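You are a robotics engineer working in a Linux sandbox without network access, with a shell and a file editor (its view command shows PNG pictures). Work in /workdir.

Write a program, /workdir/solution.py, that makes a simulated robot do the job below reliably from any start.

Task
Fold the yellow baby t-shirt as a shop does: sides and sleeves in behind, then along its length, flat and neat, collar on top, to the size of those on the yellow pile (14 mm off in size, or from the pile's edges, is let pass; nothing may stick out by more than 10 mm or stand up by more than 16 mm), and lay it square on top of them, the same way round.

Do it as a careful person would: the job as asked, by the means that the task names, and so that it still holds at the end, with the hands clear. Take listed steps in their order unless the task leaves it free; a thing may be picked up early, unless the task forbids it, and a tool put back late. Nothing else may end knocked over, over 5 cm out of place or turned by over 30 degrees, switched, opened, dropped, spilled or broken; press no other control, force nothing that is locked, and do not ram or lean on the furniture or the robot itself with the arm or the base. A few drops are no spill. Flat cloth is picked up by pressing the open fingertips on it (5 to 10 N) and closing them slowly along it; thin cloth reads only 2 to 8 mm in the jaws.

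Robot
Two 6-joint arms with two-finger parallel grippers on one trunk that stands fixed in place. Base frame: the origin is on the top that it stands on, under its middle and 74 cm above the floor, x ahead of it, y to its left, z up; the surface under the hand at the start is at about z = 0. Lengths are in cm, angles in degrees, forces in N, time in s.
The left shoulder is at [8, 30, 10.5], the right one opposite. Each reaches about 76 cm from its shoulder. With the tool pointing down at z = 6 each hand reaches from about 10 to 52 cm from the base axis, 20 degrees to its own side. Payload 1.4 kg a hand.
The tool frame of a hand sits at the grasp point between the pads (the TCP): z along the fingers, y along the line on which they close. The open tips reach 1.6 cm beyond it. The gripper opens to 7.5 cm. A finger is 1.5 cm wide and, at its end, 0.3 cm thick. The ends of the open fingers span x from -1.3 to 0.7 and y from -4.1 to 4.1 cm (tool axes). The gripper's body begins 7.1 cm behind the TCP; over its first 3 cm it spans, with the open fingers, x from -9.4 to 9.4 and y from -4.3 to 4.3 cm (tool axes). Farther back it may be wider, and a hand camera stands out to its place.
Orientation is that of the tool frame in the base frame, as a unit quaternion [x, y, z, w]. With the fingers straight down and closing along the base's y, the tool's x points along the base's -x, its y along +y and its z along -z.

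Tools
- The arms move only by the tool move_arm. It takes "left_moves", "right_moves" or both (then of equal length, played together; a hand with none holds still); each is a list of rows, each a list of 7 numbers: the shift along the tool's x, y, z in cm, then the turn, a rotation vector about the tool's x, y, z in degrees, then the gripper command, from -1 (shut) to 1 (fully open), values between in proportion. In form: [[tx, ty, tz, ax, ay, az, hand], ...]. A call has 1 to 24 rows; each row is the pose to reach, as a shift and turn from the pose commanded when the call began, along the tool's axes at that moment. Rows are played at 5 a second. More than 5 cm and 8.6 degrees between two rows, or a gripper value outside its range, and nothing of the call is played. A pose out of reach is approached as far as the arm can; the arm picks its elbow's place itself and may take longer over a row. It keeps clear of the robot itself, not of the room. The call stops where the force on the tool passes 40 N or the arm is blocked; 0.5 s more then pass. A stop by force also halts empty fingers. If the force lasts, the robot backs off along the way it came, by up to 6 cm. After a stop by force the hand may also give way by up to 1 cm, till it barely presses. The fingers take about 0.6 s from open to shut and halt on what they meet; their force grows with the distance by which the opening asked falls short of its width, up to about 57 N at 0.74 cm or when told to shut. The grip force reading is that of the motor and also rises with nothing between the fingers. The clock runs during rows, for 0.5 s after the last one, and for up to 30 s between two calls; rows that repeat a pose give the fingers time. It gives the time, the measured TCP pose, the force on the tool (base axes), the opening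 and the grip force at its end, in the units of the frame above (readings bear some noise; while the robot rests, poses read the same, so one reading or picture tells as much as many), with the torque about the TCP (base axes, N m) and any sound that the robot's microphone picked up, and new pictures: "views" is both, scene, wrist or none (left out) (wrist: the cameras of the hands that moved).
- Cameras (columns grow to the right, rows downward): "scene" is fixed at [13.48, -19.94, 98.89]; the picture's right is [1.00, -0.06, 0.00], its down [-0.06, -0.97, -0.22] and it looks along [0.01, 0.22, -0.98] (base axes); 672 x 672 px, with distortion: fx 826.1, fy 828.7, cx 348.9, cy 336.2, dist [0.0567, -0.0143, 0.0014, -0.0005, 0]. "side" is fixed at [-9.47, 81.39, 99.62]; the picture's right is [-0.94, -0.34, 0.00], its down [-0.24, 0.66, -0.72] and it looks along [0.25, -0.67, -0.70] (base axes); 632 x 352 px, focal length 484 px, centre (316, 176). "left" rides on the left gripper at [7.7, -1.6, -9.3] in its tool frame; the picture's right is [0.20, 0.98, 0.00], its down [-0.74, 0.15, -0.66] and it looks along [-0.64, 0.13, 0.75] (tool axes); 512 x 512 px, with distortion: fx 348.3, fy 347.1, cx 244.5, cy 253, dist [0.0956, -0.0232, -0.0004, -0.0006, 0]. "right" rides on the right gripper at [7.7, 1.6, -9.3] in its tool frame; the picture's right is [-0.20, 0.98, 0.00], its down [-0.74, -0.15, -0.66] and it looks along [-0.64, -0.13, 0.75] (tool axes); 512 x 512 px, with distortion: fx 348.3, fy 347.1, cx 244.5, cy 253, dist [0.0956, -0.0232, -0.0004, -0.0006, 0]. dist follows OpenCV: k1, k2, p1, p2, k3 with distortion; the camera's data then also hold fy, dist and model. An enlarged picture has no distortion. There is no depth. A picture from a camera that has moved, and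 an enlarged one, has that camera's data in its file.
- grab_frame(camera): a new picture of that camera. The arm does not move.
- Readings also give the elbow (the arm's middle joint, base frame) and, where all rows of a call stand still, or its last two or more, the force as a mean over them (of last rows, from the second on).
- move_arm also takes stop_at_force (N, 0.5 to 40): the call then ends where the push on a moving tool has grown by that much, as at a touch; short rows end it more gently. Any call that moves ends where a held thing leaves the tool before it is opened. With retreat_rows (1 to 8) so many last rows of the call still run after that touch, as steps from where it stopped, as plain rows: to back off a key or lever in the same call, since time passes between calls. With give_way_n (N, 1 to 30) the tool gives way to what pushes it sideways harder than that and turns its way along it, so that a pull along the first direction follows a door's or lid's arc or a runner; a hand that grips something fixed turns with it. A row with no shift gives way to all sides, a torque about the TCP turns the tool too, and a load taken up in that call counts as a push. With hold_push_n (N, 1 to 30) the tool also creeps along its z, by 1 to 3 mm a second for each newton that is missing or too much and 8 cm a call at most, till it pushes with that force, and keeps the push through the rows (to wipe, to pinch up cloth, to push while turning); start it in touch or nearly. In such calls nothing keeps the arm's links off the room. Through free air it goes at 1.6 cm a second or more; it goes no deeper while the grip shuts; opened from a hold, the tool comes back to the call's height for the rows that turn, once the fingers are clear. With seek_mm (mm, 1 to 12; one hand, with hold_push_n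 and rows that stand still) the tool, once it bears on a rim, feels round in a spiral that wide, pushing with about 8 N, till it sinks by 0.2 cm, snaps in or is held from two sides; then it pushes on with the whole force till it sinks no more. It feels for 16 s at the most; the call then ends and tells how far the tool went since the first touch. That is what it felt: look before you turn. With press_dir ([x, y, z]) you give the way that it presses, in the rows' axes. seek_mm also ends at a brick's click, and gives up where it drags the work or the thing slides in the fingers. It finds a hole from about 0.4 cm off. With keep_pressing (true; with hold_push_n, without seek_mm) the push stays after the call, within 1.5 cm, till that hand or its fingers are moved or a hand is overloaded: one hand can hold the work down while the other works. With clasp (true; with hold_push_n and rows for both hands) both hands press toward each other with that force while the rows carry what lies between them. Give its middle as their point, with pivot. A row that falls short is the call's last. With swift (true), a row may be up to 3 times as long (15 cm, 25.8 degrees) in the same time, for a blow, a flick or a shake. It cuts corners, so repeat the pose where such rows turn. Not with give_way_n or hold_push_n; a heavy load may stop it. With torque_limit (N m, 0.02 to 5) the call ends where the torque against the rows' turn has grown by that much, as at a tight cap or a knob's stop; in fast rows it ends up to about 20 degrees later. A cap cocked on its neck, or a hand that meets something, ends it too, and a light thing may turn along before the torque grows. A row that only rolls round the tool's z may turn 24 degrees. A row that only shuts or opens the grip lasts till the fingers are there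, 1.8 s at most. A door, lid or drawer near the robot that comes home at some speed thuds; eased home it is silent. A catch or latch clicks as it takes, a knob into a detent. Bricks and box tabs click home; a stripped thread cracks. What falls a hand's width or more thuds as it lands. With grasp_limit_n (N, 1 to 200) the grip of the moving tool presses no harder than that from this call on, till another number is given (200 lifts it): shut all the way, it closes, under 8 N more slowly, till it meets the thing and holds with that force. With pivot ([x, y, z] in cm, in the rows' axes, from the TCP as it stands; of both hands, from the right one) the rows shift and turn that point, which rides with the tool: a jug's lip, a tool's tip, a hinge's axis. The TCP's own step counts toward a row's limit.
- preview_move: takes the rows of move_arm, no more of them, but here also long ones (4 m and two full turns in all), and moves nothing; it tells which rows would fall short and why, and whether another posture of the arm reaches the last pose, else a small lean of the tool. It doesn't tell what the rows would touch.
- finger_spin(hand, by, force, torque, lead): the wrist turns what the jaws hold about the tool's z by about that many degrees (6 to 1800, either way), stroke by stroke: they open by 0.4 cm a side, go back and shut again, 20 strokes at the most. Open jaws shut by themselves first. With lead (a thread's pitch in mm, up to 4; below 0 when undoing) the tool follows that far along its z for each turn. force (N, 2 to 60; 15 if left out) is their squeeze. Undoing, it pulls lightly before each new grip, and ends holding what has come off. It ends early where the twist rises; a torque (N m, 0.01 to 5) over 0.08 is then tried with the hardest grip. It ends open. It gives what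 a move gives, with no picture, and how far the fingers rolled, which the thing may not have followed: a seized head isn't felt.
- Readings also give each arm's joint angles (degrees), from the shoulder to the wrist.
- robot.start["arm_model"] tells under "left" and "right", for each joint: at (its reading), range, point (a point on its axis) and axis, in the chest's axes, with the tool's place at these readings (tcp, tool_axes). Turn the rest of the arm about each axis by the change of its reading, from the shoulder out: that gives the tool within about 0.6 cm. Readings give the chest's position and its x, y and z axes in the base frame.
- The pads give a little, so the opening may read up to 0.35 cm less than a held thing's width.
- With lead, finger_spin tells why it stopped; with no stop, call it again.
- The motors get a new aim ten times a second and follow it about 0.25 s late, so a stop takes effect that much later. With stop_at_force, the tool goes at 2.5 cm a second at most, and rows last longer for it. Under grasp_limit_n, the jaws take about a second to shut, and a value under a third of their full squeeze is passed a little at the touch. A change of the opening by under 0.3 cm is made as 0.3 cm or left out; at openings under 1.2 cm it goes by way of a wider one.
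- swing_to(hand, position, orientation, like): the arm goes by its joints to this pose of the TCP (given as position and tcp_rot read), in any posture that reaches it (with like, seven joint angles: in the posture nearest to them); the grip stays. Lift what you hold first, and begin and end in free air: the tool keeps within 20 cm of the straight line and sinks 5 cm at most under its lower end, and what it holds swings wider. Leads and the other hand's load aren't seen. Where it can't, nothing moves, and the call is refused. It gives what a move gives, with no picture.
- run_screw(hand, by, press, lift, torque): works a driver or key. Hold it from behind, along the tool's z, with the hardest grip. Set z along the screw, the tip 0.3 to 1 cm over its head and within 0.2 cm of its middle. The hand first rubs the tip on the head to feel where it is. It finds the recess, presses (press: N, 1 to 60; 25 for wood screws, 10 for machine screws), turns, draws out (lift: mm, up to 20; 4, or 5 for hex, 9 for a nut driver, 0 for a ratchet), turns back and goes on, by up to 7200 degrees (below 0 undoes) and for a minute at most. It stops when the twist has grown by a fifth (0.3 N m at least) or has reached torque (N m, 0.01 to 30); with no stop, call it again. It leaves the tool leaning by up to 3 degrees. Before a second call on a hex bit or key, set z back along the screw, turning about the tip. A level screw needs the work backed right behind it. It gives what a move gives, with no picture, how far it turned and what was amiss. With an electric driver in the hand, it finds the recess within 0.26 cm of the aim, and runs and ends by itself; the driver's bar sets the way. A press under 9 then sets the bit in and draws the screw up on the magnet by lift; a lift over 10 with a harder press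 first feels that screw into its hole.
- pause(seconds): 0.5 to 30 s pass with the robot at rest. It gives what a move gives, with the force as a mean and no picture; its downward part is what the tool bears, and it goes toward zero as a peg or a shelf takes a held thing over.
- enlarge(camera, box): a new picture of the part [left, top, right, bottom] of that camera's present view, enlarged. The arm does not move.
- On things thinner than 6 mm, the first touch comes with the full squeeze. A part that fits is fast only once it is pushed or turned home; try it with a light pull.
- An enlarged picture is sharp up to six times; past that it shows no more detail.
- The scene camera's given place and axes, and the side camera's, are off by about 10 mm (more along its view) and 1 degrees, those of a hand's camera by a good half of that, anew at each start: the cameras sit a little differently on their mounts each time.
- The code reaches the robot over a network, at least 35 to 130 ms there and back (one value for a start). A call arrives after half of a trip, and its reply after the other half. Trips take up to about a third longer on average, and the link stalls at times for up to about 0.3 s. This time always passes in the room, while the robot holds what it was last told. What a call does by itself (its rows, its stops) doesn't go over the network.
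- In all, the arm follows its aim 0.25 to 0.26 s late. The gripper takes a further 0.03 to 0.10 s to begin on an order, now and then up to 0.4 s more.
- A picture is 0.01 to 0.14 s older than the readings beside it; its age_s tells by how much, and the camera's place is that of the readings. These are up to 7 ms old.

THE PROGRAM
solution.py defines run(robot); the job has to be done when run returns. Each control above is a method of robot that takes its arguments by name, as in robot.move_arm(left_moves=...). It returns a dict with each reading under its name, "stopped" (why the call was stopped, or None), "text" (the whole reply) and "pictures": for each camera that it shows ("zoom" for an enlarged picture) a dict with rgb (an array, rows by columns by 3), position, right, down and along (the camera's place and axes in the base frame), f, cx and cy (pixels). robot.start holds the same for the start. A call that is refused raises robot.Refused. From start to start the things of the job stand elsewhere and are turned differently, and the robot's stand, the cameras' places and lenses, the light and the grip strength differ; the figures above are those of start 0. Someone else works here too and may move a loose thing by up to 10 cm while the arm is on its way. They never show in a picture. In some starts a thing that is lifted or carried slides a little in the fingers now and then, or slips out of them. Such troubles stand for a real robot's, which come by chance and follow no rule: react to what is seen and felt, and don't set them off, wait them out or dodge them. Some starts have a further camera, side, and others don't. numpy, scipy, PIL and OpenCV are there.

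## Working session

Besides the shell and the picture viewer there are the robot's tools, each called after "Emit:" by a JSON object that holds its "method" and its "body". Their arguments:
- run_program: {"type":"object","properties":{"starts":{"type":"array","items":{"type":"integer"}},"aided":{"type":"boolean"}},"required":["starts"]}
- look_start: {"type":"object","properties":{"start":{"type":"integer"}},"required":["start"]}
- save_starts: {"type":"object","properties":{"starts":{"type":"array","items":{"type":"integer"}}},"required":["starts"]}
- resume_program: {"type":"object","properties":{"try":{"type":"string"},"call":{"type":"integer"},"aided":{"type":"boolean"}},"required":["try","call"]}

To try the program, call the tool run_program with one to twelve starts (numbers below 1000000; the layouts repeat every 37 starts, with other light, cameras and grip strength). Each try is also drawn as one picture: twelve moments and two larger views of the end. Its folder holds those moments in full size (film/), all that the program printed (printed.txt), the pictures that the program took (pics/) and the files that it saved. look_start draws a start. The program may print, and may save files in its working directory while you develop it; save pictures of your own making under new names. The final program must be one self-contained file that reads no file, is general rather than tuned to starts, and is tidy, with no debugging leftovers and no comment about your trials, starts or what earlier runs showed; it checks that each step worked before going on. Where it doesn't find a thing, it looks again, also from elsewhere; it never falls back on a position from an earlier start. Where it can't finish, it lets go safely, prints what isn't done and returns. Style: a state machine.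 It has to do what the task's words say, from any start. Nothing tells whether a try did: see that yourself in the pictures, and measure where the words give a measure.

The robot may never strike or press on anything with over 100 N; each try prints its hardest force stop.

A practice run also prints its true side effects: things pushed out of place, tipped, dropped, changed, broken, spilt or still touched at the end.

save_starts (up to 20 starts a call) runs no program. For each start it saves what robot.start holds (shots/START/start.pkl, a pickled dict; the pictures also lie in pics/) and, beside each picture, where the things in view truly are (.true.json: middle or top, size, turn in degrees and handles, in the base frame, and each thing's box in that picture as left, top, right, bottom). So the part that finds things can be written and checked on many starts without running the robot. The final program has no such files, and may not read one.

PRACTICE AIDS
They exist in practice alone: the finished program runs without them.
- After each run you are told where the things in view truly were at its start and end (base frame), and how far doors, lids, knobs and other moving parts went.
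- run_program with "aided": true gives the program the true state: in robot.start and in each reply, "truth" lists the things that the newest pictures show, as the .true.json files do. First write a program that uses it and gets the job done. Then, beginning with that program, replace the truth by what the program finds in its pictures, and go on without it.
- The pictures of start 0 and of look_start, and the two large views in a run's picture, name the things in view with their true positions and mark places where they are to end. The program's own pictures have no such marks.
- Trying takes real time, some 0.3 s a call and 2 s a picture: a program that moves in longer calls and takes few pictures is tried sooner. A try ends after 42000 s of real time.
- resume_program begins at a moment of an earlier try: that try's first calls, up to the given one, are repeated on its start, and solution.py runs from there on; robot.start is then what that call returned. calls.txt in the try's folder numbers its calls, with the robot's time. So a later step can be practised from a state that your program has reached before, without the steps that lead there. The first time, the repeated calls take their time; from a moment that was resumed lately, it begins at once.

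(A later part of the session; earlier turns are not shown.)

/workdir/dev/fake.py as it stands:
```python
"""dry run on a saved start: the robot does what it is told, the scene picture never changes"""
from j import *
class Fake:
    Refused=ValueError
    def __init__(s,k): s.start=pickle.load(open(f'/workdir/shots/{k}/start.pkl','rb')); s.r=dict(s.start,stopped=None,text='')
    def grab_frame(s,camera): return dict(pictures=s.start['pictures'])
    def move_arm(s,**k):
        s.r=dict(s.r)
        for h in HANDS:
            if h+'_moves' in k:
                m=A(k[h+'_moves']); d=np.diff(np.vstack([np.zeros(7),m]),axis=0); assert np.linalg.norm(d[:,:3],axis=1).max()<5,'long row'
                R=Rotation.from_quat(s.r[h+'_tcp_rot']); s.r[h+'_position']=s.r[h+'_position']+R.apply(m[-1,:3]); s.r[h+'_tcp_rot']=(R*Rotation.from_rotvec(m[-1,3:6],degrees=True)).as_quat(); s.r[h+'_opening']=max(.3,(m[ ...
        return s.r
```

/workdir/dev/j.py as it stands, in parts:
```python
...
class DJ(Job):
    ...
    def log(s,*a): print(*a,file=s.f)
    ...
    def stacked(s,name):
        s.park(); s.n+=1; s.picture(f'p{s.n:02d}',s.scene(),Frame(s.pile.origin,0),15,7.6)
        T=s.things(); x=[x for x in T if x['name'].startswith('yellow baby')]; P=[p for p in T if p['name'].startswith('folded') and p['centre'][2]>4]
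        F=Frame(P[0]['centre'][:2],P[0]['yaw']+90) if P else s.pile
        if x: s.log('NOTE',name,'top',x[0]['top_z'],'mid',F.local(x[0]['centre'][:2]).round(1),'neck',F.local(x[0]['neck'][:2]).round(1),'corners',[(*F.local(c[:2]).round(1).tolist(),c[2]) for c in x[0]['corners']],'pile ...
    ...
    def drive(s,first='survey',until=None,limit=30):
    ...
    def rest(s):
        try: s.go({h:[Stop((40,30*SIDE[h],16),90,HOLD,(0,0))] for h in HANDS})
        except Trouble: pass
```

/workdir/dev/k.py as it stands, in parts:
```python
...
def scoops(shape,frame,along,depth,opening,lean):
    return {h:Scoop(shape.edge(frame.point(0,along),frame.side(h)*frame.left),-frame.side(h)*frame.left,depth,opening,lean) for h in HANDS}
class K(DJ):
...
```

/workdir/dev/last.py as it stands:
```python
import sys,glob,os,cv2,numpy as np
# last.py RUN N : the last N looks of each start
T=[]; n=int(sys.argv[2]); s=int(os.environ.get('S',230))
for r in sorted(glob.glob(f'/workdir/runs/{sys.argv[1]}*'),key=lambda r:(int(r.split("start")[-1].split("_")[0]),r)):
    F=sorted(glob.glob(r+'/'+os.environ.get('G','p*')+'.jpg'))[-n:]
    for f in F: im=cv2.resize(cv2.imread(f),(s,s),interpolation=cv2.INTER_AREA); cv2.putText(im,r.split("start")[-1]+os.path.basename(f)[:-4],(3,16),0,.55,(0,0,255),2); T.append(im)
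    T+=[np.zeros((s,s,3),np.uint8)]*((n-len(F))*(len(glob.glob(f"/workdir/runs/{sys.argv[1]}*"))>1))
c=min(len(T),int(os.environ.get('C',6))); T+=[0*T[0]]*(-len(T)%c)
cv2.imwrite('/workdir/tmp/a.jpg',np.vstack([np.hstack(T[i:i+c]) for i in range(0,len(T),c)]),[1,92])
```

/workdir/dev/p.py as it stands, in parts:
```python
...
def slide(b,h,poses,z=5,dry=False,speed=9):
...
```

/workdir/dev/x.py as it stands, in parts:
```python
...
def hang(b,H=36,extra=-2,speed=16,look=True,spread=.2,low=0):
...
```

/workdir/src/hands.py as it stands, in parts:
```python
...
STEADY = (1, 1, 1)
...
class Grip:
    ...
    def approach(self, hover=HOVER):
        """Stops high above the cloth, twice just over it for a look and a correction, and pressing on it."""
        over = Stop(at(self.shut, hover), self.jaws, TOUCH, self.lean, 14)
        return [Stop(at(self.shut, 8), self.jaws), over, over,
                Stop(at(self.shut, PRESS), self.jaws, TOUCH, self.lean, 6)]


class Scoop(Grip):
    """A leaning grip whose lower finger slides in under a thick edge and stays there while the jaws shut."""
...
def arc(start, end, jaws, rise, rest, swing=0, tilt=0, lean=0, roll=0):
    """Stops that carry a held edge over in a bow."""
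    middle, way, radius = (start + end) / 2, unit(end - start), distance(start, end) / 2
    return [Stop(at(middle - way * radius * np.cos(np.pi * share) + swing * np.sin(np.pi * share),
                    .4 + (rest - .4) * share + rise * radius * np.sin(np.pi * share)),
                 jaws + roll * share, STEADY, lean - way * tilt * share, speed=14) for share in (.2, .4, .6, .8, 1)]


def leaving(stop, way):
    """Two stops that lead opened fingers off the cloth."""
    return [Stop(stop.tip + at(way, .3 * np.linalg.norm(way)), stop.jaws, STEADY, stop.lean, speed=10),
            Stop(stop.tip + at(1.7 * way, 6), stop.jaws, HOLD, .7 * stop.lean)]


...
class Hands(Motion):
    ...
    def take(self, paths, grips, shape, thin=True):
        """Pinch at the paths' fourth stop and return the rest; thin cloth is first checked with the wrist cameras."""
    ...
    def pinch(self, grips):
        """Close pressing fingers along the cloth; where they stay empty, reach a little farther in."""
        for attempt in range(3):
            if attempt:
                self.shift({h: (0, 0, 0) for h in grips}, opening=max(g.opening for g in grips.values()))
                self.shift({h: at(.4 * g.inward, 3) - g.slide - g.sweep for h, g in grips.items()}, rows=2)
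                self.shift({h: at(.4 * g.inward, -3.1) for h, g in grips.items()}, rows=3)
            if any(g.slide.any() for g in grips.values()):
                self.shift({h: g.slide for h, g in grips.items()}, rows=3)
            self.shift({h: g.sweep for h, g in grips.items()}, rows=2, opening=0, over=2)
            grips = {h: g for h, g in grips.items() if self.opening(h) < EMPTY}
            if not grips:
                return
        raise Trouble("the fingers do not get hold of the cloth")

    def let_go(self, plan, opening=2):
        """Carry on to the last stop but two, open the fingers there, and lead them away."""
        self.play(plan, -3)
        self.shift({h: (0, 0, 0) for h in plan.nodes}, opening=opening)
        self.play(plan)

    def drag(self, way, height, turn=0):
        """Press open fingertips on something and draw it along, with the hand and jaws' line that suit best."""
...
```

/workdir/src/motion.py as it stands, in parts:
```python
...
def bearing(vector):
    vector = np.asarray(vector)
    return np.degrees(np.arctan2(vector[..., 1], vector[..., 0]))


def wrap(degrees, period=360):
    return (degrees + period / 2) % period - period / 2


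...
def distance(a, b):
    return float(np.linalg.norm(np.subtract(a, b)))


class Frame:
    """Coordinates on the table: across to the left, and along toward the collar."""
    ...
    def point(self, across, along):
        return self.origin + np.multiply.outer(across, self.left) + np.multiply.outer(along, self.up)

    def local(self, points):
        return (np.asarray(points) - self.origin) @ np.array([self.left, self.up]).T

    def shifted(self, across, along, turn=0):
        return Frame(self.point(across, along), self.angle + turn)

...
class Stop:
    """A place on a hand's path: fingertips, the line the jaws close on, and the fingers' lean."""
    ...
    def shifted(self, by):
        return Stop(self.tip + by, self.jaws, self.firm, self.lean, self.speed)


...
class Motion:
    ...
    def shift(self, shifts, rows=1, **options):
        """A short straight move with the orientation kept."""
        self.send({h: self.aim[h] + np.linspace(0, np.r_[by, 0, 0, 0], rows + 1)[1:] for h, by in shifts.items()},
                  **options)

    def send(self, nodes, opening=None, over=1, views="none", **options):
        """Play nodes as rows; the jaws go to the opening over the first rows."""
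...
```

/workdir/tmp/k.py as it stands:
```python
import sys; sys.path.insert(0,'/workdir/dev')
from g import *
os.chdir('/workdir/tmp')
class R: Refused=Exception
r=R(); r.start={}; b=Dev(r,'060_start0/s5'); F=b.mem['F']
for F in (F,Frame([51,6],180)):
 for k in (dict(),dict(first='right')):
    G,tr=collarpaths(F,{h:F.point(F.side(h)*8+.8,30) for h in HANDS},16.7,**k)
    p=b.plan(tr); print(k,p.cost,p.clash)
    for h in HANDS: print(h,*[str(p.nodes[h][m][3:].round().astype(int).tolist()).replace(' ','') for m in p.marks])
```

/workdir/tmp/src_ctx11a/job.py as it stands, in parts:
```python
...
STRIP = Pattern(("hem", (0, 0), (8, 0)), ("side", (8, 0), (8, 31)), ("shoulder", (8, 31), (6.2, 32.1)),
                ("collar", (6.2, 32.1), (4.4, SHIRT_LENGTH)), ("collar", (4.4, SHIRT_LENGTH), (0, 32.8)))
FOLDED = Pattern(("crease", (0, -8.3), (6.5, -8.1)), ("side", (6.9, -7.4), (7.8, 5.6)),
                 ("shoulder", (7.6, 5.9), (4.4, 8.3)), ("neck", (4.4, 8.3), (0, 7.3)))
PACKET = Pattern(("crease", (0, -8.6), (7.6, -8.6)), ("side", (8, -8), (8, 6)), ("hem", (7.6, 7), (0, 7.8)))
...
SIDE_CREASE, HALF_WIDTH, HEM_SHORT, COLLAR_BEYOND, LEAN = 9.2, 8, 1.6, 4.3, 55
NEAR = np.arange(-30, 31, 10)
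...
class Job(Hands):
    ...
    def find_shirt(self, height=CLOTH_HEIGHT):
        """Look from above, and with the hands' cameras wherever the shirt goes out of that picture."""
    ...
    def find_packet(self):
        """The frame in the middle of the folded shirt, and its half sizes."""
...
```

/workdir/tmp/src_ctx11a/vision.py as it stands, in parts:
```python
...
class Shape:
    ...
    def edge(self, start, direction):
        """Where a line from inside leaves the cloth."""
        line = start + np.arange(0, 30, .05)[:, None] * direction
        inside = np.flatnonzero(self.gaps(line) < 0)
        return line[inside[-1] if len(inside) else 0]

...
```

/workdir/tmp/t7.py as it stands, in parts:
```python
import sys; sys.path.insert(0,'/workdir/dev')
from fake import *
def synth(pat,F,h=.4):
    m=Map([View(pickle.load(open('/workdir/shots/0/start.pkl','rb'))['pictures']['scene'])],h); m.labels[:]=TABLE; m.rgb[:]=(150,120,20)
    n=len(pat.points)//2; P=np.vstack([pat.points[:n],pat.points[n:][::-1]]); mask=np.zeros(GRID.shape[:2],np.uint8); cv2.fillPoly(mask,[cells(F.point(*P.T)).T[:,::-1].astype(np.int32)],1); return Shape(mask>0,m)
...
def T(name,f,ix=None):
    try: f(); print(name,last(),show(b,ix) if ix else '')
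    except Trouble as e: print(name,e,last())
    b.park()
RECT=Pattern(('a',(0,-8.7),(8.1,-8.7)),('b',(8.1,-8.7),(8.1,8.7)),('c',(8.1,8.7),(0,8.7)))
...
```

View /workdir/tmp/a.jpg

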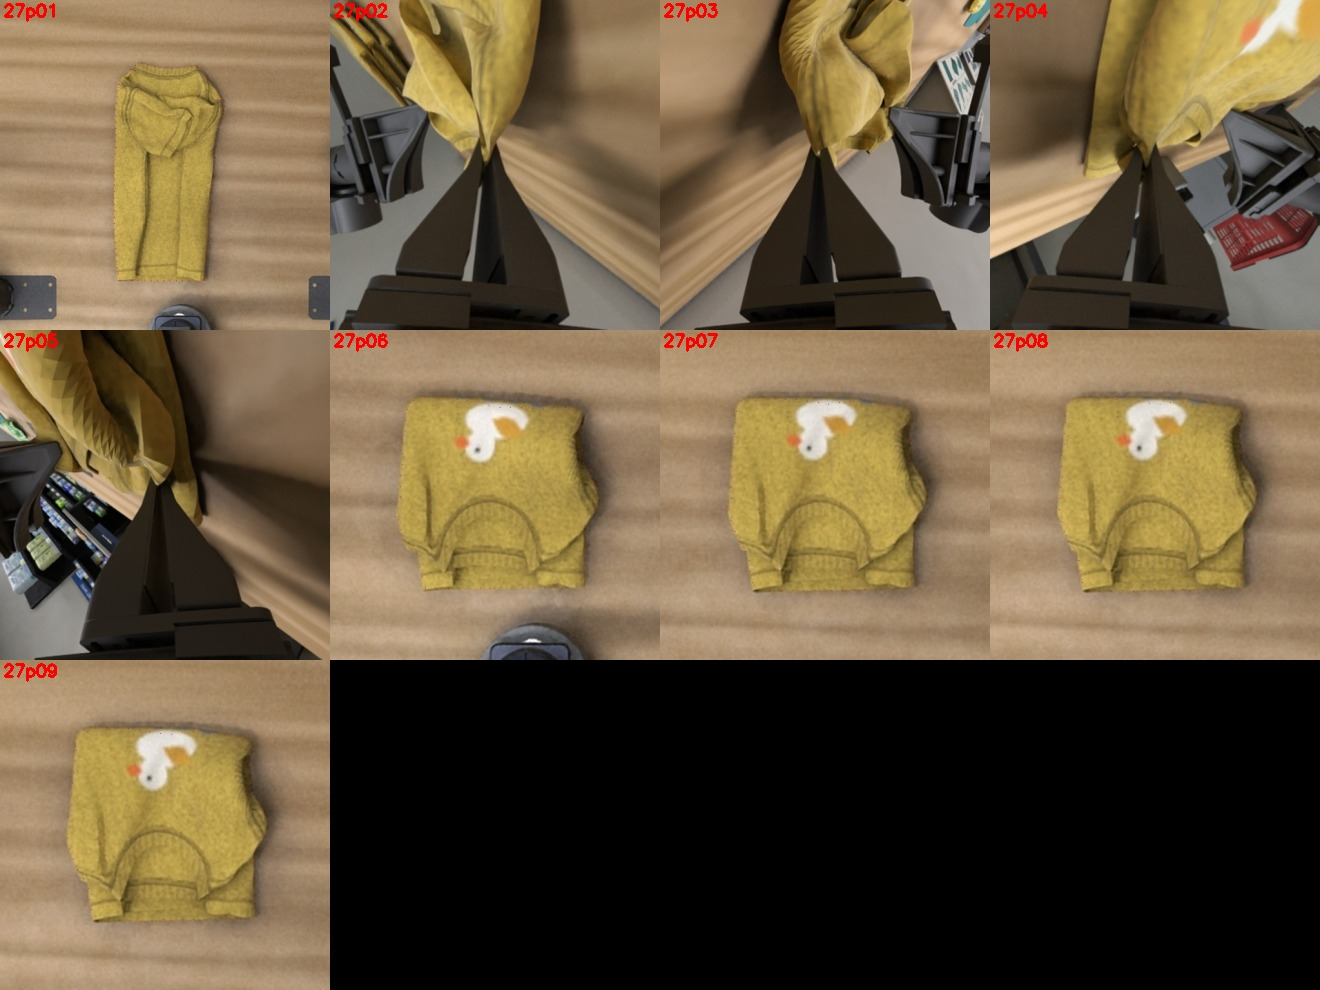

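```bash
cd /workdir
cat > tmp/e2.py <<'E'
import sys; sys.path.insert(0,'/workdir/dev'); from ed import *
sub(H,'''                self.shift({h: g.slide for h, g in grips.items()}, rows=3)
''','''                self.send({h: np.r_[self.aim[h][:2], self.tip(h)[2], self.aim[h][3:]]
                           + np.linspace(0, np.r_[g.slide[:2], .4, 0, 0, 0], 4) for h, g in grips.items()})
''')
E
python3 tmp/e2.py; cat >> dev/k.py <<'E'
    def hem_over(s):
        shape=s.shape=s.find_shirt(.7); strip=STRIP.fit(shape,NEAR); top=strip.local(shape.outline)[:,1].max()
        grips,paths=scoops(shape,strip,2,1.8,4,s.lean),{}
        half=distance(grips['left'].shut,grips['right'].shut)/2
        for hand,grip in grips.items():
            inward=grip.inward; end=strip.point(SIDE[hand]*min(half,6.4),top-HEM_SHORT-2)
            paths[hand]=grip.approach(2.5)+[Stop(at(grip.shut,1),grip.jaws,STEADY,s.lean*inward,speed=9)]
            paths[hand]+=arc(grip.shut,end,bearing(inward),.6,2.6,lean=55*inward,roll=180*SIDE[hand])
            paths[hand]+=leaving(paths[hand][-1],-2.2*inward)
        s.let_go(s.take(paths,grips,shape,thin=False))
        s.frame=strip.shifted(0,top-PILE_HALF[1])
        return s.press
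    def flip_packet(s):
        packet,half=s.find_packet(); level=half[1]-s.below
        grips,paths=scoops(s.shape,packet,level,s.deep,6,s.lean),{}
        for hand,grip in grips.items():
            inward=grip.inward; end=grip.shut-2*(level+half[1])*packet.up
            paths[hand]=grip.approach(2.5)+[Stop(at(grip.shut,1),grip.jaws,STEADY,s.lean*inward,speed=9)]
            paths[hand]+=arc(grip.shut,end,bearing(inward),1,1,lean=55*inward,roll=-180*SIDE[hand])
            paths[hand]+=leaving(paths[hand][-1],-3*inward)
        s.let_go(s.take(paths,grips,s.shape,thin=False),2.5)
        s.frame=packet.shifted(0,-2*half[1],180); job.PACKET=FOLDED
        return s.press
    below=5; deep=3
E
cat > solution.py <<'E'
import sys; sys.path.insert(0,'/workdir/dev')
from k import *
import job
def run(robot):
    b=K(robot,'086_start27/fold_length_56'); b.n=0; b.watch=dict(hem_over=(3,-3),flip_packet=(3,5,-3))
    try:
        b.drag([b.frame.point(0,27),b.frame.point(0,32)],.2)
        b.drive('hem_over',until='turn_packet'); b.drive('flip_packet',until='turn_packet'); b.find_packet()
    except Exception: b.log(traceback.format_exc()); print('CRASH')
    b.rest()
E
cd tmp/dry && cat > ../t9.py <<'E'
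from t7 import *
from k import K
b.__class__=K
for x in (10,13,16):
  for lean in (35,45):
    b.lean=lean; F=b.place=b.frame=Frame((x,1),0); b.find_shirt=lambda *a:synth(STRIP,F); T('hem',b.hem_over,(1,2,4,-3))
    P=b.frame=Frame((x+25,1),0); b.find_shirt=lambda *a:synth(RECT,P); T('flip',b.flip_packet,(1,2,5,-3)); job.PACKET=PACKET
E
python3 ../t9.py
```

```text
hem ['cost=6 clash=-1.1'] [[[-165, 0, -35], [-180, 0, -27], [-108, 0, -47], [0, 0, -55]], [[180, 0, 35], [180, 0, 35], [108, 0, 55], [0, 0, 55]]]
flip ['cost=10 clash=-1.2'] [[[0, 0, -35], [0, 0, -35], [-108, 0, -55], [-180, -8, -39]], [[0, 0, 35], [0, 0, 35], [108, 0, 55], [180, 0, 39]]]
hem ['cost=45 clash=-0.9'] [[[-150, 8, -37], [-165, 0, -37], [-108, 0, -47], [0, 0, -55]], [[180, -8, 37], [180, 0, 37], [108, 0, 55], [0, 0, 55]]]
flip ['cost=11 clash=-1.1'] [[[0, 0, -45], [0, 0, -45], [-108, 0, -55], [-180, -8, -39]], [[0, 0, 45], [0, 0, 45], [108, 0, 55], [180, 0, 39]]]
hem ['cost=7 clash=-0.7'] [[[-180, 0, -35], [-180, 0, -35], [-108, 0, -47], [0, 8, -55]], [[180, 0, 35], [180, 0, 35], [108, 0, 55], [0, 8, 55]]]
flip ['cost=10 clash=-1.4'] [[[0, 0, -35], [0, 0, -35], [-108, 0, -55], [-165, 0, -39]], [[0, 0, 35], [0, 0, 35], [108, 0, 55], [180, 0, 39]]]
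hem ['cost=29 clash=-0.4'] [[[-165, -16, -45], [-165, -8, -37], [-108, 0, -47], [0, 8, -55]], [[165, -8, 45], [180, 0, 37], [108, 0, 55], [0, 8, 55]]]
flip ['cost=12 clash=-1.1'] [[[0, 0, -45], [0, 0, -45], [-108, 0, -55], [-165, 0, -39]], [[0, 0, 45], [0, 0, 45], [108, 0, 55], [180, 0, 39]]]
hem ['cost=16 clash=-1.1'] [[[-165, 0, -35], [-165, 0, -35], [-108, 0, -47], [0, 16, -55]], [[180, 8, 35], [180, 8, 35], [108, 0, 55], [0, 16, 55]]]
flip ['cost=19 clash=-1.0'] [[[0, 8, -35], [0, 16, -35], [-108, 0, -55], [-165, 0, -47]], [[0, 8, 35], [0, 8, 35], [108, 0, 55], [165, 0, 47]]]
hem ['cost=24 clash=-1.3'] [[[-165, -8, -45], [-165, -8, -45], [-108, 0, -47], [0, 16, -55]], [[165, -8, 45], [165, 0, 45], [108, 0, 55], [0, 16, 55]]]
flip ['cost=21 clash=-0.9'] [[[0, 8, -45], [0, 16, -45], [-108, 0, -55], [-165, 0, -47]], [[0, 8, 45], [0, 8, 45], [108, 0, 55], [165, 0, 47]]]
```

```bash
cd /workdir && sed -i 's/^        b.drag(\[b.frame.*$/        b.lean=35/' solution.py && cat solution.py
```

```text
import sys; sys.path.insert(0,'/workdir/dev')
from k import *
import job
def run(robot):
    b=K(robot,'086_start27/fold_length_56'); b.n=0; b.watch=dict(hem_over=(3,-3),flip_packet=(3,5,-3))
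    try:
        b.lean=35
        b.drive('hem_over',until='turn_packet'); b.drive('flip_packet',until='turn_packet'); b.find_packet()
    except Exception: b.log(traceback.format_exc()); print('CRASH')
    b.rest()
```

Emit:
{"method": "resume_program", "body": {"try": "086_start27", "call": 56, "aided": true}}

```text
start 27: the program ran to its end; ended at 259 s after 50 calls; force stops 0; side effects: tee pile was pushed out of place; picture: runs/091_start27/film.png
truly, at the start (base frame, cm): yellow baby t-shirt middle [17.8, 2.9, 1.7], its own corners (two of the hem, then the upper outer ends) [[21.2, 5.6, 0.2], [17.1, 5.1, 0.2], [19.8, -7.1, 0.2], [11.0, 6.1, 1.2]], the middle of its top edge [20.7, 11.2, 0.3], 35% lying open; folded baby t-shirt middle [31.0, -23.9, 5.0], turned -124.0 degrees; folded baby t-shirt middle [30.6, -24.7, 3.0], turned -123.0 degrees; folded baby t-shirt middle [31.4, -24.3, 1.0], turned -125.0 degrees
truly, at the end (base frame, cm): yellow baby t-shirt middle [13.4, -1.0, 1.3], its own corners (two of the hem, then the upper outer ends) [[8.4, -5.1, 0.7], [6.5, 4.3, 1.1], [12.3, -3.7, 0.9], [10.1, 0.2, 1.4]], the middle of its top edge [5.0, -0.6, 0.2], 27% lying open; folded baby t-shirt middle [30.9, -32.8, 5.0], turned -123.0 degrees; folded baby t-shirt middle [30.5, -33.6, 3.0], turned -122.0 degrees; folded baby t-shirt middle [31.3, -33.2, 1.0], turned -124.0 degrees; camomile sample pack middle [24.5, 54.5, 1.2], turned -88.0 degrees
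truly, parts that move: teal sample box inner wall turns from 90 (shut) to 0 (open) degrees: -0 at the start, -0 to -0 on the way, -0 at the end; teal sample box front wall turns from 90 (shut) to 0 (open) degrees: -0 at the start, -0 to -0 on the way, -0 at the end
```

```bash
cd /workdir && cut -c1-230 runs/091_start27/log.txt | grep -v "plan cost"; S=300 C=5 python3 dev/last.py 091 15
```

```text
STATE hem_over call 56
  #57 t=145 w=3 |l [14.9 50.1 13.8] d=[-0.1  0.1 -0.2] [66.  9.  2.] o=2.57 f=-0.9
SHIRT 1 505 top=2.7 z=0.7 open=0.54
  #60 t=155 w=11 |l [11.3  9.6  3.7] d=[-0.1  0.   0. ] [-169.   -3.  -35.] o=3.98 f=0.8 |r [10.5 -3.   3.4] d=[ 0.  -0.  -0.2] [176.  -5.  35.] o=3.98 f=-0.6
  #62 t=157 w=16 |l [11.5  9.7  0.6] d=[0.1 0.  0.3] [-169.  -11.  -35.] o=3.98 f=1.4 |r [10.6 -3.   1.7] d=[ 0.1 -0.   1.3] [176. -13.  35.] o=3.98 f=23.4
  #63 t=158 w=23 |l [11.2  7.1  0.8] d=[-0.1  0.2 -0.2] [-169.  -11.  -35.] o=3.98 f=-0.8 |r [10.8 -0.4  2. ] d=[ 0.  -0.3 -0.1] [176. -13.  35.] o=3.98 f=3.6
  #64 t=159 w=28 |l [11.5  7.9  0.5] d=[ 0.1 -0.6  0.6] [-169.  -11.  -35.] o=0.36 f=2.2 |r [10.7 -1.   1.5] d=[0.1 0.8 0.6] [176. -13.  35.] o=0.42 f=3.7
PINCH calls 2 ('l', 0.36) ('r', 0.42)
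  #65 t=161 w=42 |l [13.9  8.5  5.5] d=[-0.1  0.1 -0.3] [-148.  -12.  -55.] o=0.35 f=-1.9 |r [13.2 -1.9  5.5] d=[-0.1  0.  -0.3] [140.   4.  55.] o=0.38 f=-1.8
  #68 t=166 w=77 |l [39.6  7.1  2.7] d=[-0.1 -0.1  0.1] [ -4.  -4. -55.] o=0.34 f=0.0 |r [38.9 -3.   2.8] d=[0.  0.  0.2] [-4.  4. 55.] o=0.35 f=0.6
  #71 t=168 w=86 |l [39.6  7.2  2.7] d=[-0.1  0.   0.1] [ -4.  -4. -55.] o=2.04 f=-0.1 |r [38.9 -3.   2.7] d=[-0.   0.   0.1] [-4.  4. 55.] o=2.05 f=-0.7
  #72 t=169 w=94 |l [40.  11.1  8.3] d=[ 0.   0.2 -0.3] [ -4.  -3. -38.] o=2.04 f=-0.8 |r [38.7 -6.9  8.1] d=[ 0.  -0.1 -0.5] [-4.  3. 38.] o=2.05 f=-2.1
STATE press call 72
  #73 t=174 w=97 |l [15.2 50.1 14. ] d=[ 0.2  0.1 -0. ] [66.  9.  2.] o=2.04 f=2.8 |r [ 15.2 -50.1  14.1] d=[ 0.2 -0.1  0.1] [-66.   9.  -2.] o=2.05 f=1.4
SHIRT 6 263 top=4.5 z=1.4 open=0.29
NOTE K [16.8 17.7] -4
  #78 t=195 w=199 |l [39.2 -0.5  4.2] d=[-0.1  0.3 -0.3] [-4.  0. -8.] o=7.49 f=-2.4
STATE turn_packet call 78
STATE flip_packet call 78
  #79 t=200 w=203 |l [15.  50.5 14. ] d=[-0.   0.5 -0. ] [66.  9.  2.] o=7.49 f=3.1
SHIRT 7 282 top=3.1 z=1.0 open=0.31
NOTE K [17.7 18.1] -3
  #81 t=206 w=210 |l [38.1  8.6  4. ] d=[-0.  -0.1 -0.2] [ -3.  -2. -35.] o=5.99 f=0.9 |r [37.3 -4.9  4. ] d=[-0.   0.  -0.2] [-3.  2. 35.] o=6.04 f=-0.6
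  #83 t=208 w=216 |l [38.3  8.6  1.7] d=[ 0.1 -0.1  0.8] [ -3.  -2. -35.] o=5.98 f=4.4 |r [37.3 -4.8  1.9] d=[-0.1  0.2  1. ] [-3.  2. 35.] o=6.03 f=7.2
  #84 t=210 w=221 |l [37.6  4.8  2.3] d=[-0.3  0.1  0.2] [ -3.  -2. -35.] o=5.99 f=0.1 |r [37.5 -1.2  2.4] d=[-0.1 -0.2  0.1] [-3.  2. 35.] o=6.04 f=0.7
  #85 t=211 w=235 |l [38.   6.7  0.8] d=[-0.1 -0.4  0.4] [ -3.  -2. -35.] o=0.69 f=0.7 |r [37.4 -2.8  1.2] d=[-0.   0.6  0.7] [-3.  2. 35.] o=0.64 f=0.4
PINCH calls 2 ('l', 0.69) ('r', 0.64)
  #86 t=213 w=262 |l [35.3  6.8  8.3] d=[-0.3 -0.5  0. ] [-39.  -3. -55.] o=0.68 f=-0.8 |r [34.8 -2.7  8.3] d=[-0.2  0.6  0.1] [33.  3. 55.] o=0.62 f=-0.8
  #89 t=216 w=310 |l [20.7  7.7 13.7] d=[-0.2 -0.5  0.4] [-111.   -3.  -55.] o=0.68 f=1.9 |r [20.3 -1.6 14.2] d=[0.  0.8 1. ] [105.   3.  55.] o=0.6 f=2.8
  #92 t=219 w=344 |l [11.9  7.8  1.9] d=[ 0.1 -0.9  0.9] [-168.   -3.  -31.] o=0.66 f=1.4 |r [11.4 -0.6  2.6] d=[0.1 1.3 1.6] [162.  -5.  47.] o=0.6 f=3.2
  #95 t=220 w=359 |l [11.8  8.3  1.4] d=[-0.  -0.4  0.4] [-168.   -3.  -31.] o=2.47 f=1.4 |r [11.3 -0.9  2.1] d=[-0.   1.   1.1] [162.  -5.  47.] o=2.5 f=1.3
  #96 t=222 w=372 |l [12.  13.9  6.8] d=[-0.2  0.2 -0.2] [-183.   -2.  -14.] o=2.46 f=-3.2 |r [11.  -7.   6.6] d=[ 0.   0.  -0.4] [177.   2.  30.] o=2.5 f=-3.5
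STATE press call 96
  #98 t=229 w=380 |l [14.9 50.  13.9] d=[-0.1 -0.  -0.1] [-9.  9.  2.] o=2.46 f=-2.4 |r [ 15.  -50.   14.1] d=[-0.   0.   0.1] [24.  9. -2.] o=2.5 f=-1.6
SHIRT 14 206 top=5.0 z=1.8 open=0.23
NOTE K [17.8 15.3] 204
  #103 t=251 w=515 |r [6.9 0.1 4.2] d=[-0.1  0.1 -0.3] [ 24. -24.   0.] o=7.47 f=-0.7
STATE turn_packet call 103
  #104 t=256 w=520 |r [ 15.2 -50.2  14.1] d=[ 0.2 -0.2  0.1] [-66.   9.  -2.] o=7.47 f=2.2
SHIRT 15 236 top=3.6 z=1.3 open=0.27
NOTE K [17.5 16.1] 192
  #106 t=259 w=524 |l [39.9 29.9 15.9] d=[-0.1 -0.1 -0.1] [ 0. 14.  0.] o=2.46 f=-2.6 |r [ 40.  -29.8  15.9] d=[-0.   0.2 -0.1] [ 0. 14.  0.] o=7.47 f=0.9
```

View /workdir/tmp/a.jpg

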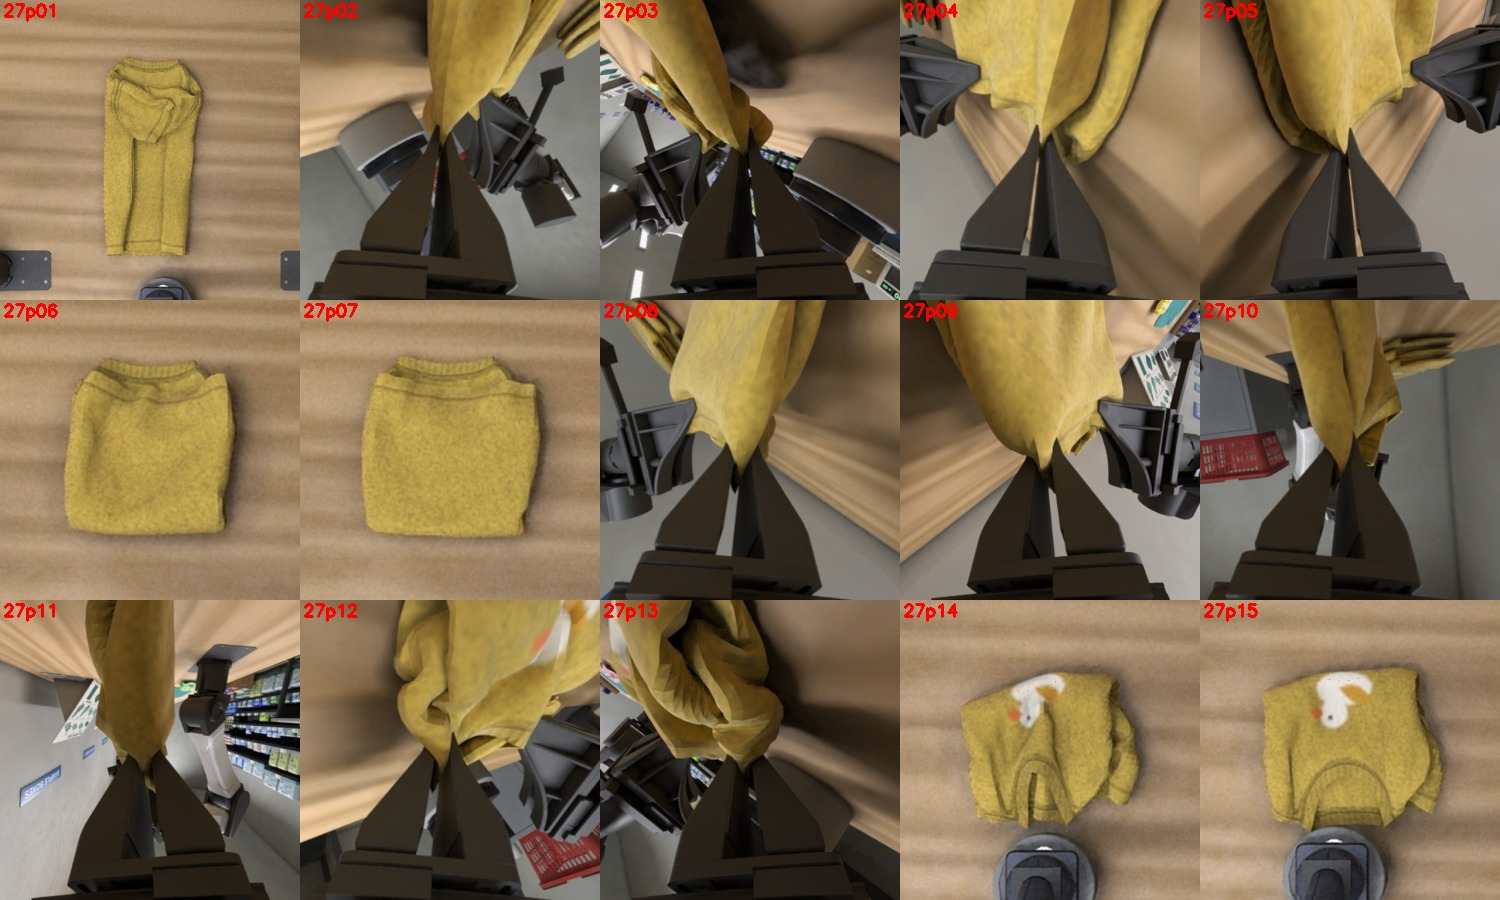

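```bash
cd /workdir
ls runs/091_start27/film; python3 - <<'E'
import cv2,glob,numpy as np
F=sorted(glob.glob('/workdir/runs/091_start27/film/*'))
print([cv2.imread(f).shape for f in F][:3])
E
```

```text
00_139s.png
01_145s.png
02_155s.png
03_166s.png
04_174s.png
05_185s.png
06_200s.png
07_206s.png
08_219s.png
09_229s.png
10_256s.png
11_259s.png
[(400, 640, 3), (400, 640, 3), (400, 640, 3)]
```

View /workdir/runs/091_start27/film.png

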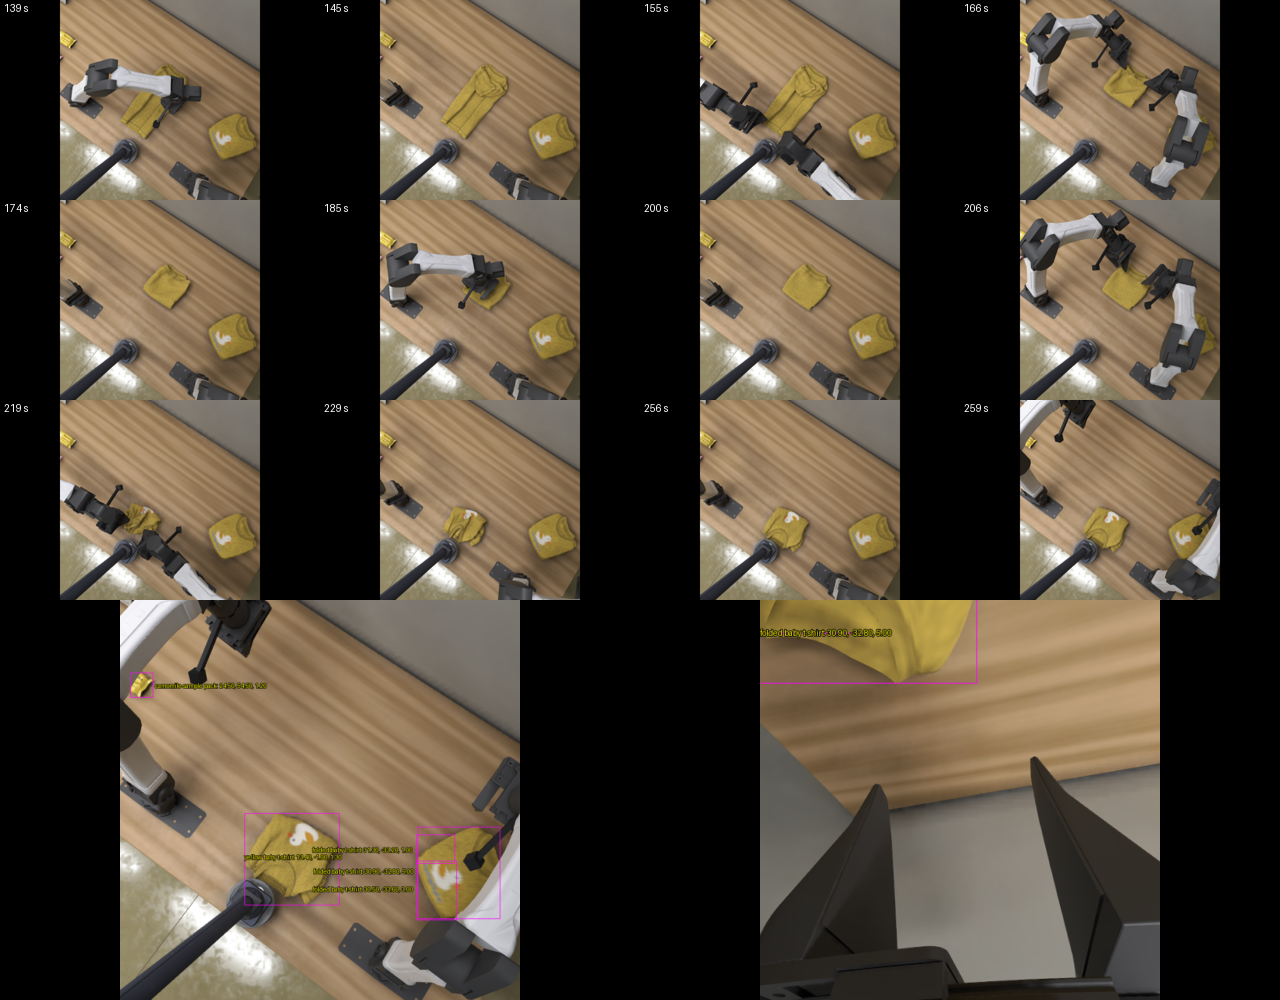

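```bash
cd /workdir && cat >> dev/k.py <<'E'
    def stacking_path(s,packet,half,sign):
        A_=job.GRIP_ALONG; D=3.5
        grip=Scoop(s.shape.edge(packet.point(0,A_),sign*packet.left),-sign*packet.left,D,6,35)
        pile,drop,turn=s.pile,2*half[0]-D-.5,wrap(s.pile.angle-packet.angle); e=half[0]-D-.3
        lift=[(packet,e-drop*(1-np.cos(a)),1+drop*np.sin(a),l,12) for a,l in zip(np.radians([8,30,60]),(-35,-35,-20))]
        high=PILE_HEIGHT+drop+3; first=half[0]-1.2
        carry=[(packet,e-drop,high,0,14),(pile,first,high,0,12),(pile,first,high-.1,0,.15)]
        lay=[(pile,first-(first+e)*np.sin(a),PILE_HEIGHT+1.5+(drop-1)*np.cos(a),l,7) for a,l in zip(np.radians([0,22,45,68,90]),(0,22,45,62,70))]
        path=grip.approach(2.5)+[Stop(at(f.point(sign*c,A_),z),grip.jaws+turn*(f is pile),LEVEL if f is pile else STEADY,sign*l*f.left,v) for f,c,z,l,v in lift+carry+lay]
        return grip,path+leaving(path[-1],-3.5*sign*pile.left)
E
cat > solution.py <<'E'
import sys; sys.path.insert(0,'/workdir/dev')
from k import *
import job
def run(robot):
    b=K(robot,'091_start27/flip_packet_78'); b.n=0; b.watch=dict(stack=(6,9,12,-3,-2)); job.GRIP_ALONG=2
    try:
        b.drive('stack',until='put_back',limit=4); b.stacked('end')
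    except Exception: b.log(traceback.format_exc()); print('CRASH')
    b.rest()
E
cd tmp/dry && cat > ../t9.py <<'E'
from t7 import *
from k import K
b.__class__=K
for x,y,a in ((31,-33,329),(22,-32,1),(30,-31,38),(24,52,196),(34,40,215),(29,42,154),(16,50,180),(25,32,190)):
  for sg in (1,-1):
      job.SIGNS=(sg,); b.pile=Frame((x,y),a); P=b.frame=Frame((33,1),a if y>0 else -3); b.find_shirt=lambda *a:synth(RECT,P); b.pile_top=6; T(f'stack{x,y,a,sg}',b.stack,(2,9,12,-3))
E
python3 ../t9.py
```

```text
stack(31, -33, 329, 1) ['cost=88 clash=-0.2'] [[[-3, 22, -11], [-31, 19, 27], [-31, 28, 52], [-31, 28, 52]]]
stack(31, -33, 329, -1) ['cost=71 clash=-1.0'] [[[-3, 2, 35], [-31, 13, -3], [-31, -4, -28], [-31, -4, -28]]]
stack(22, -32, 1, 1) ['cost=161 clash=-0.2'] [[[-3, 22, -11], [1, 24, 6], [1, 7, 30], [1, 7, 30]]]
stack(22, -32, 1, -1) ['cost=72 clash=-1.0'] [[[-3, 2, 35], [1, 16, -14], [1, 1, -38], [1, 1, -38]]]
stack(30, -31, 38, 1) ['cost=141 clash=-0.2'] [[[-3, 22, -11], [38, 18, -7], [38, -3, 15], [38, -3, 15]]]
stack(30, -31, 38, -1) ['cost=19 clash=-0.9'] [[[-3, 2, 35], [38, 22, -25], [38, 35, -47], [38, 35, -47]]]
stack(24, 52, 196, 1) no clear path for the arms ['cost=409 clash=3.0']
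stack(24, 52, 196, -1) ['cost=25 clash=-1.1'] [[[16, 10, -34], [16, -6, 29], [16, -19, 59], [16, -19, 59]]]
stack(34, 40, 215, 1) ['cost=140 clash=-0.7'] [[[35, 12, 13], [35, 21, -18], [35, 32, -41], [35, 32, -41]]]
stack(34, 40, 215, -1) ['cost=71 clash=-1.0'] [[[35, 20, -29], [35, 11, 10], [35, -8, 33], [35, -8, 33]]]
stack(29, 42, 154, 1) ['cost=97 clash=-0.3'] [[[-26, 23, 15], [-26, 14, 12], [-41, 9, -23], [-41, 9, -23]]]
stack(29, 42, 154, -1) ['cost=25 clash=-1.1'] [[[-26, -15, -31], [-26, 10, 28], [-26, 15, 55], [-26, 15, 55]]]
stack(16, 50, 180, 1) no clear path for the arms ['cost=10840 clash=6.4']
stack(16, 50, 180, -1) ['cost=41 clash=-1.1'] [[[0, 0, -35], [0, 0, 22], [0, 0, 30], [0, 0, 30]]]
stack(25, 32, 190, 1) ['cost=128 clash=-0.9'] [[[10, 26, 18], [10, 20, -14], [10, 12, -37], [10, 12, -37]]]
stack(25, 32, 190, -1) ['cost=89 clash=-0.8'] [[[10, 6, -34], [10, 20, 6], [10, 4, 37], [10, 4, 37]]]
```

```bash
cd /workdir/tmp/dry && python3 - <<'E'
import sys; sys.path.insert(0,'/workdir/tmp')
from t7 import *
a=b.arm['left']; print(a.range, a.links, a.wrist, a.shoulder, a.base, a.zero.round(1))
E
```

```text
[[-148.  173.]
 [ -88.  118.]
 [   2.  175.]
 [ -88.   88.]
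 [   2.  178.]
 [-118.  118.]] [26.40751808 25.22650331  7.3988366 ] [ -4.39503544  -0.         -18.22409493] [ 2.0001 10.5   ] [ 6. 30.] [ -0.   90.   13.7 -13.7  90.   -0. ]
```

```bash
cd /workdir && sed -i 's/PILE_HEIGHT+1.5+(drop-1)\*np.cos(a),l,7) for a,l in zip(np.radians(\[0,22,45,68,90\]),(0,22,45,62,70))/PILE_HEIGHT+2.2+(drop-1.7)*np.cos(a),l,7) for a,l in zip(np.radians([0,22,45,68,90]),(0,22,40,50,55))/' dev/k.py
```

```text
(no output)
```

Emit:
{"method": "resume_program", "body": {"try": "091_start27", "call": 78, "aided": true}}

```text
start 27: the program ran to its end; ended at 256 s after 28 calls; force stops 0; side effects: tee pile was pushed out of place; picture: runs/092_start27/film.png
truly, at the start (base frame, cm): yellow baby t-shirt middle [17.8, 2.9, 1.7], its own corners (two of the hem, then the upper outer ends) [[21.2, 5.6, 0.2], [17.1, 5.1, 0.2], [19.8, -7.1, 0.2], [11.0, 6.1, 1.2]], the middle of its top edge [20.7, 11.2, 0.3], 35% lying open; folded baby t-shirt middle [31.0, -23.9, 5.0], turned -124.0 degrees; folded baby t-shirt middle [30.6, -24.7, 3.0], turned -123.0 degrees; folded baby t-shirt middle [31.4, -24.3, 1.0], turned -125.0 degrees
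truly, at the end (base frame, cm): yellow baby t-shirt middle [32.5, -31.2, 6.9], its own corners (two of the hem, then the upper outer ends) [[39.7, -24.4, 0.9], [36.8, -41.5, 5.0], [35.7, -27.7, 6.6], [37.7, -33.2, 6.8]], the middle of its top edge [40.9, -36.0, 5.6], 28% lying open; folded baby t-shirt middle [30.9, -32.8, 5.0], turned -123.0 degrees; folded baby t-shirt middle [30.5, -33.6, 3.0], turned -122.0 degrees; folded baby t-shirt middle [31.3, -33.2, 1.0], turned -124.0 degrees; camomile sample pack middle [24.5, 54.5, 1.2], turned -88.0 degrees
```

```bash
cd /workdir && cut -c1-230 runs/092_start27/log.txt | grep -v "plan cost"; S=300 C=5 python3 dev/last.py 092 15
```

```text
STATE stack call 78
  #79 t=200 w=4 |l [14.9 50.5 13.9] d=[-0.1  0.5 -0.1] [66.  9.  2.] o=7.49 f=3.1
SHIRT 1 282 top=3.1 z=1.0 open=0.31
NOTE K [17.7 18.2] -4
  #81 t=206 w=10 |r [35.2 -5.2  4. ] d=[ 0.   0.1 -0.3] [-4.  2. 35.] o=6.04 f=1.2
  #83 t=208 w=13 |r [35.2 -5.1  1.8] d=[-0.   0.2  0.9] [-4.  2. 35.] o=6.04 f=6.5
  #84 t=209 w=17 |r [35.2 -1.   2.3] d=[-0.3 -0.2  0.1] [-4.  2. 35.] o=6.04 f=0.0
  #85 t=211 w=31 |r [35.4 -2.4  1.4] d=[0.1 0.8 0.9] [-4.  2. 35.] o=0.62 f=2.5
PINCH calls 2 ('r', 0.62)
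  #87 t=219 w=97 |r [ 28.7 -40.1  22.5] d=[ 0.1  0.4 -0.2] [-31.  24.  -8.] o=0.59 f=-4.3
  #89 t=222 w=124 |r [ 30.9 -36.2  19.3] d=[-0.1  0.2 -0. ] [-31.  13. -11.] o=0.59 f=-1.1
  #91 t=225 w=164 |r [ 35.1 -29.3   8.2] d=[0.1 0.3 0. ] [-31.  -4. -23.] o=0.59 f=-0.5
  #93 t=226 w=174 |r [ 35.2 -29.3   8.3] d=[0.1 0.2 0.1] [-31.  -4. -23.] o=2.48 f=1.4
  #95 t=228 w=184 |r [ 38.  -24.6  13.8] d=[-0.2 -0.1 -0.4] [-31.  15. -25.] o=2.48 f=-1.0
STATE check_stack call 95
  #96 t=230 w=191 |r [ 15.2 -49.7  13.9] d=[ 0.2  0.3 -0.1] [-66.   1. -10.] o=2.48 f=2.8
NOTE laid top 10.9 mid [2.  0.6] neck [ 2.8 10. ] corners [(-5.4, -4.3, 7.1), (-0.6, 11.9, 8.0), (12.9, 2.0, 1.4), (5.9, -8.2, 7.6)] pile [ 30.9 -32.8] -33.0
STATE smooth call 99
  #103 t=251 w=297 |r [ 34.1 -37.8  10.3] d=[ 0.   0.3 -0.2] [-31.   0.   0.] o=7.46 f=-3.0
STATE put_back call 103
  #104 t=253 w=299 |r [ 15.  -50.   13.9] d=[ 0.   0.  -0.1] [-66.   1. -10.] o=7.46 f=1.0
NOTE end top 9.5 mid [2.2 0.5] neck [ 2.8 10.1] corners [(-5.7, -4.3, 7.3), (-0.5, 11.9, 8.0), (13.0, 1.5, 1.0), (5.6, -9.0, 7.3)] pile [ 30.9 -32.8] -33.0
  #106 t=256 w=302 |l [39.8 30.  15.9] d=[-0.2 -0.  -0.1] [ 0. 14.  0.] o=7.49 f=0.5 |r [ 40.2 -29.7  16. ] d=[ 0.2  0.3 -0. ] [ 0. 14.  0.] o=7.46 f=-2.9
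```

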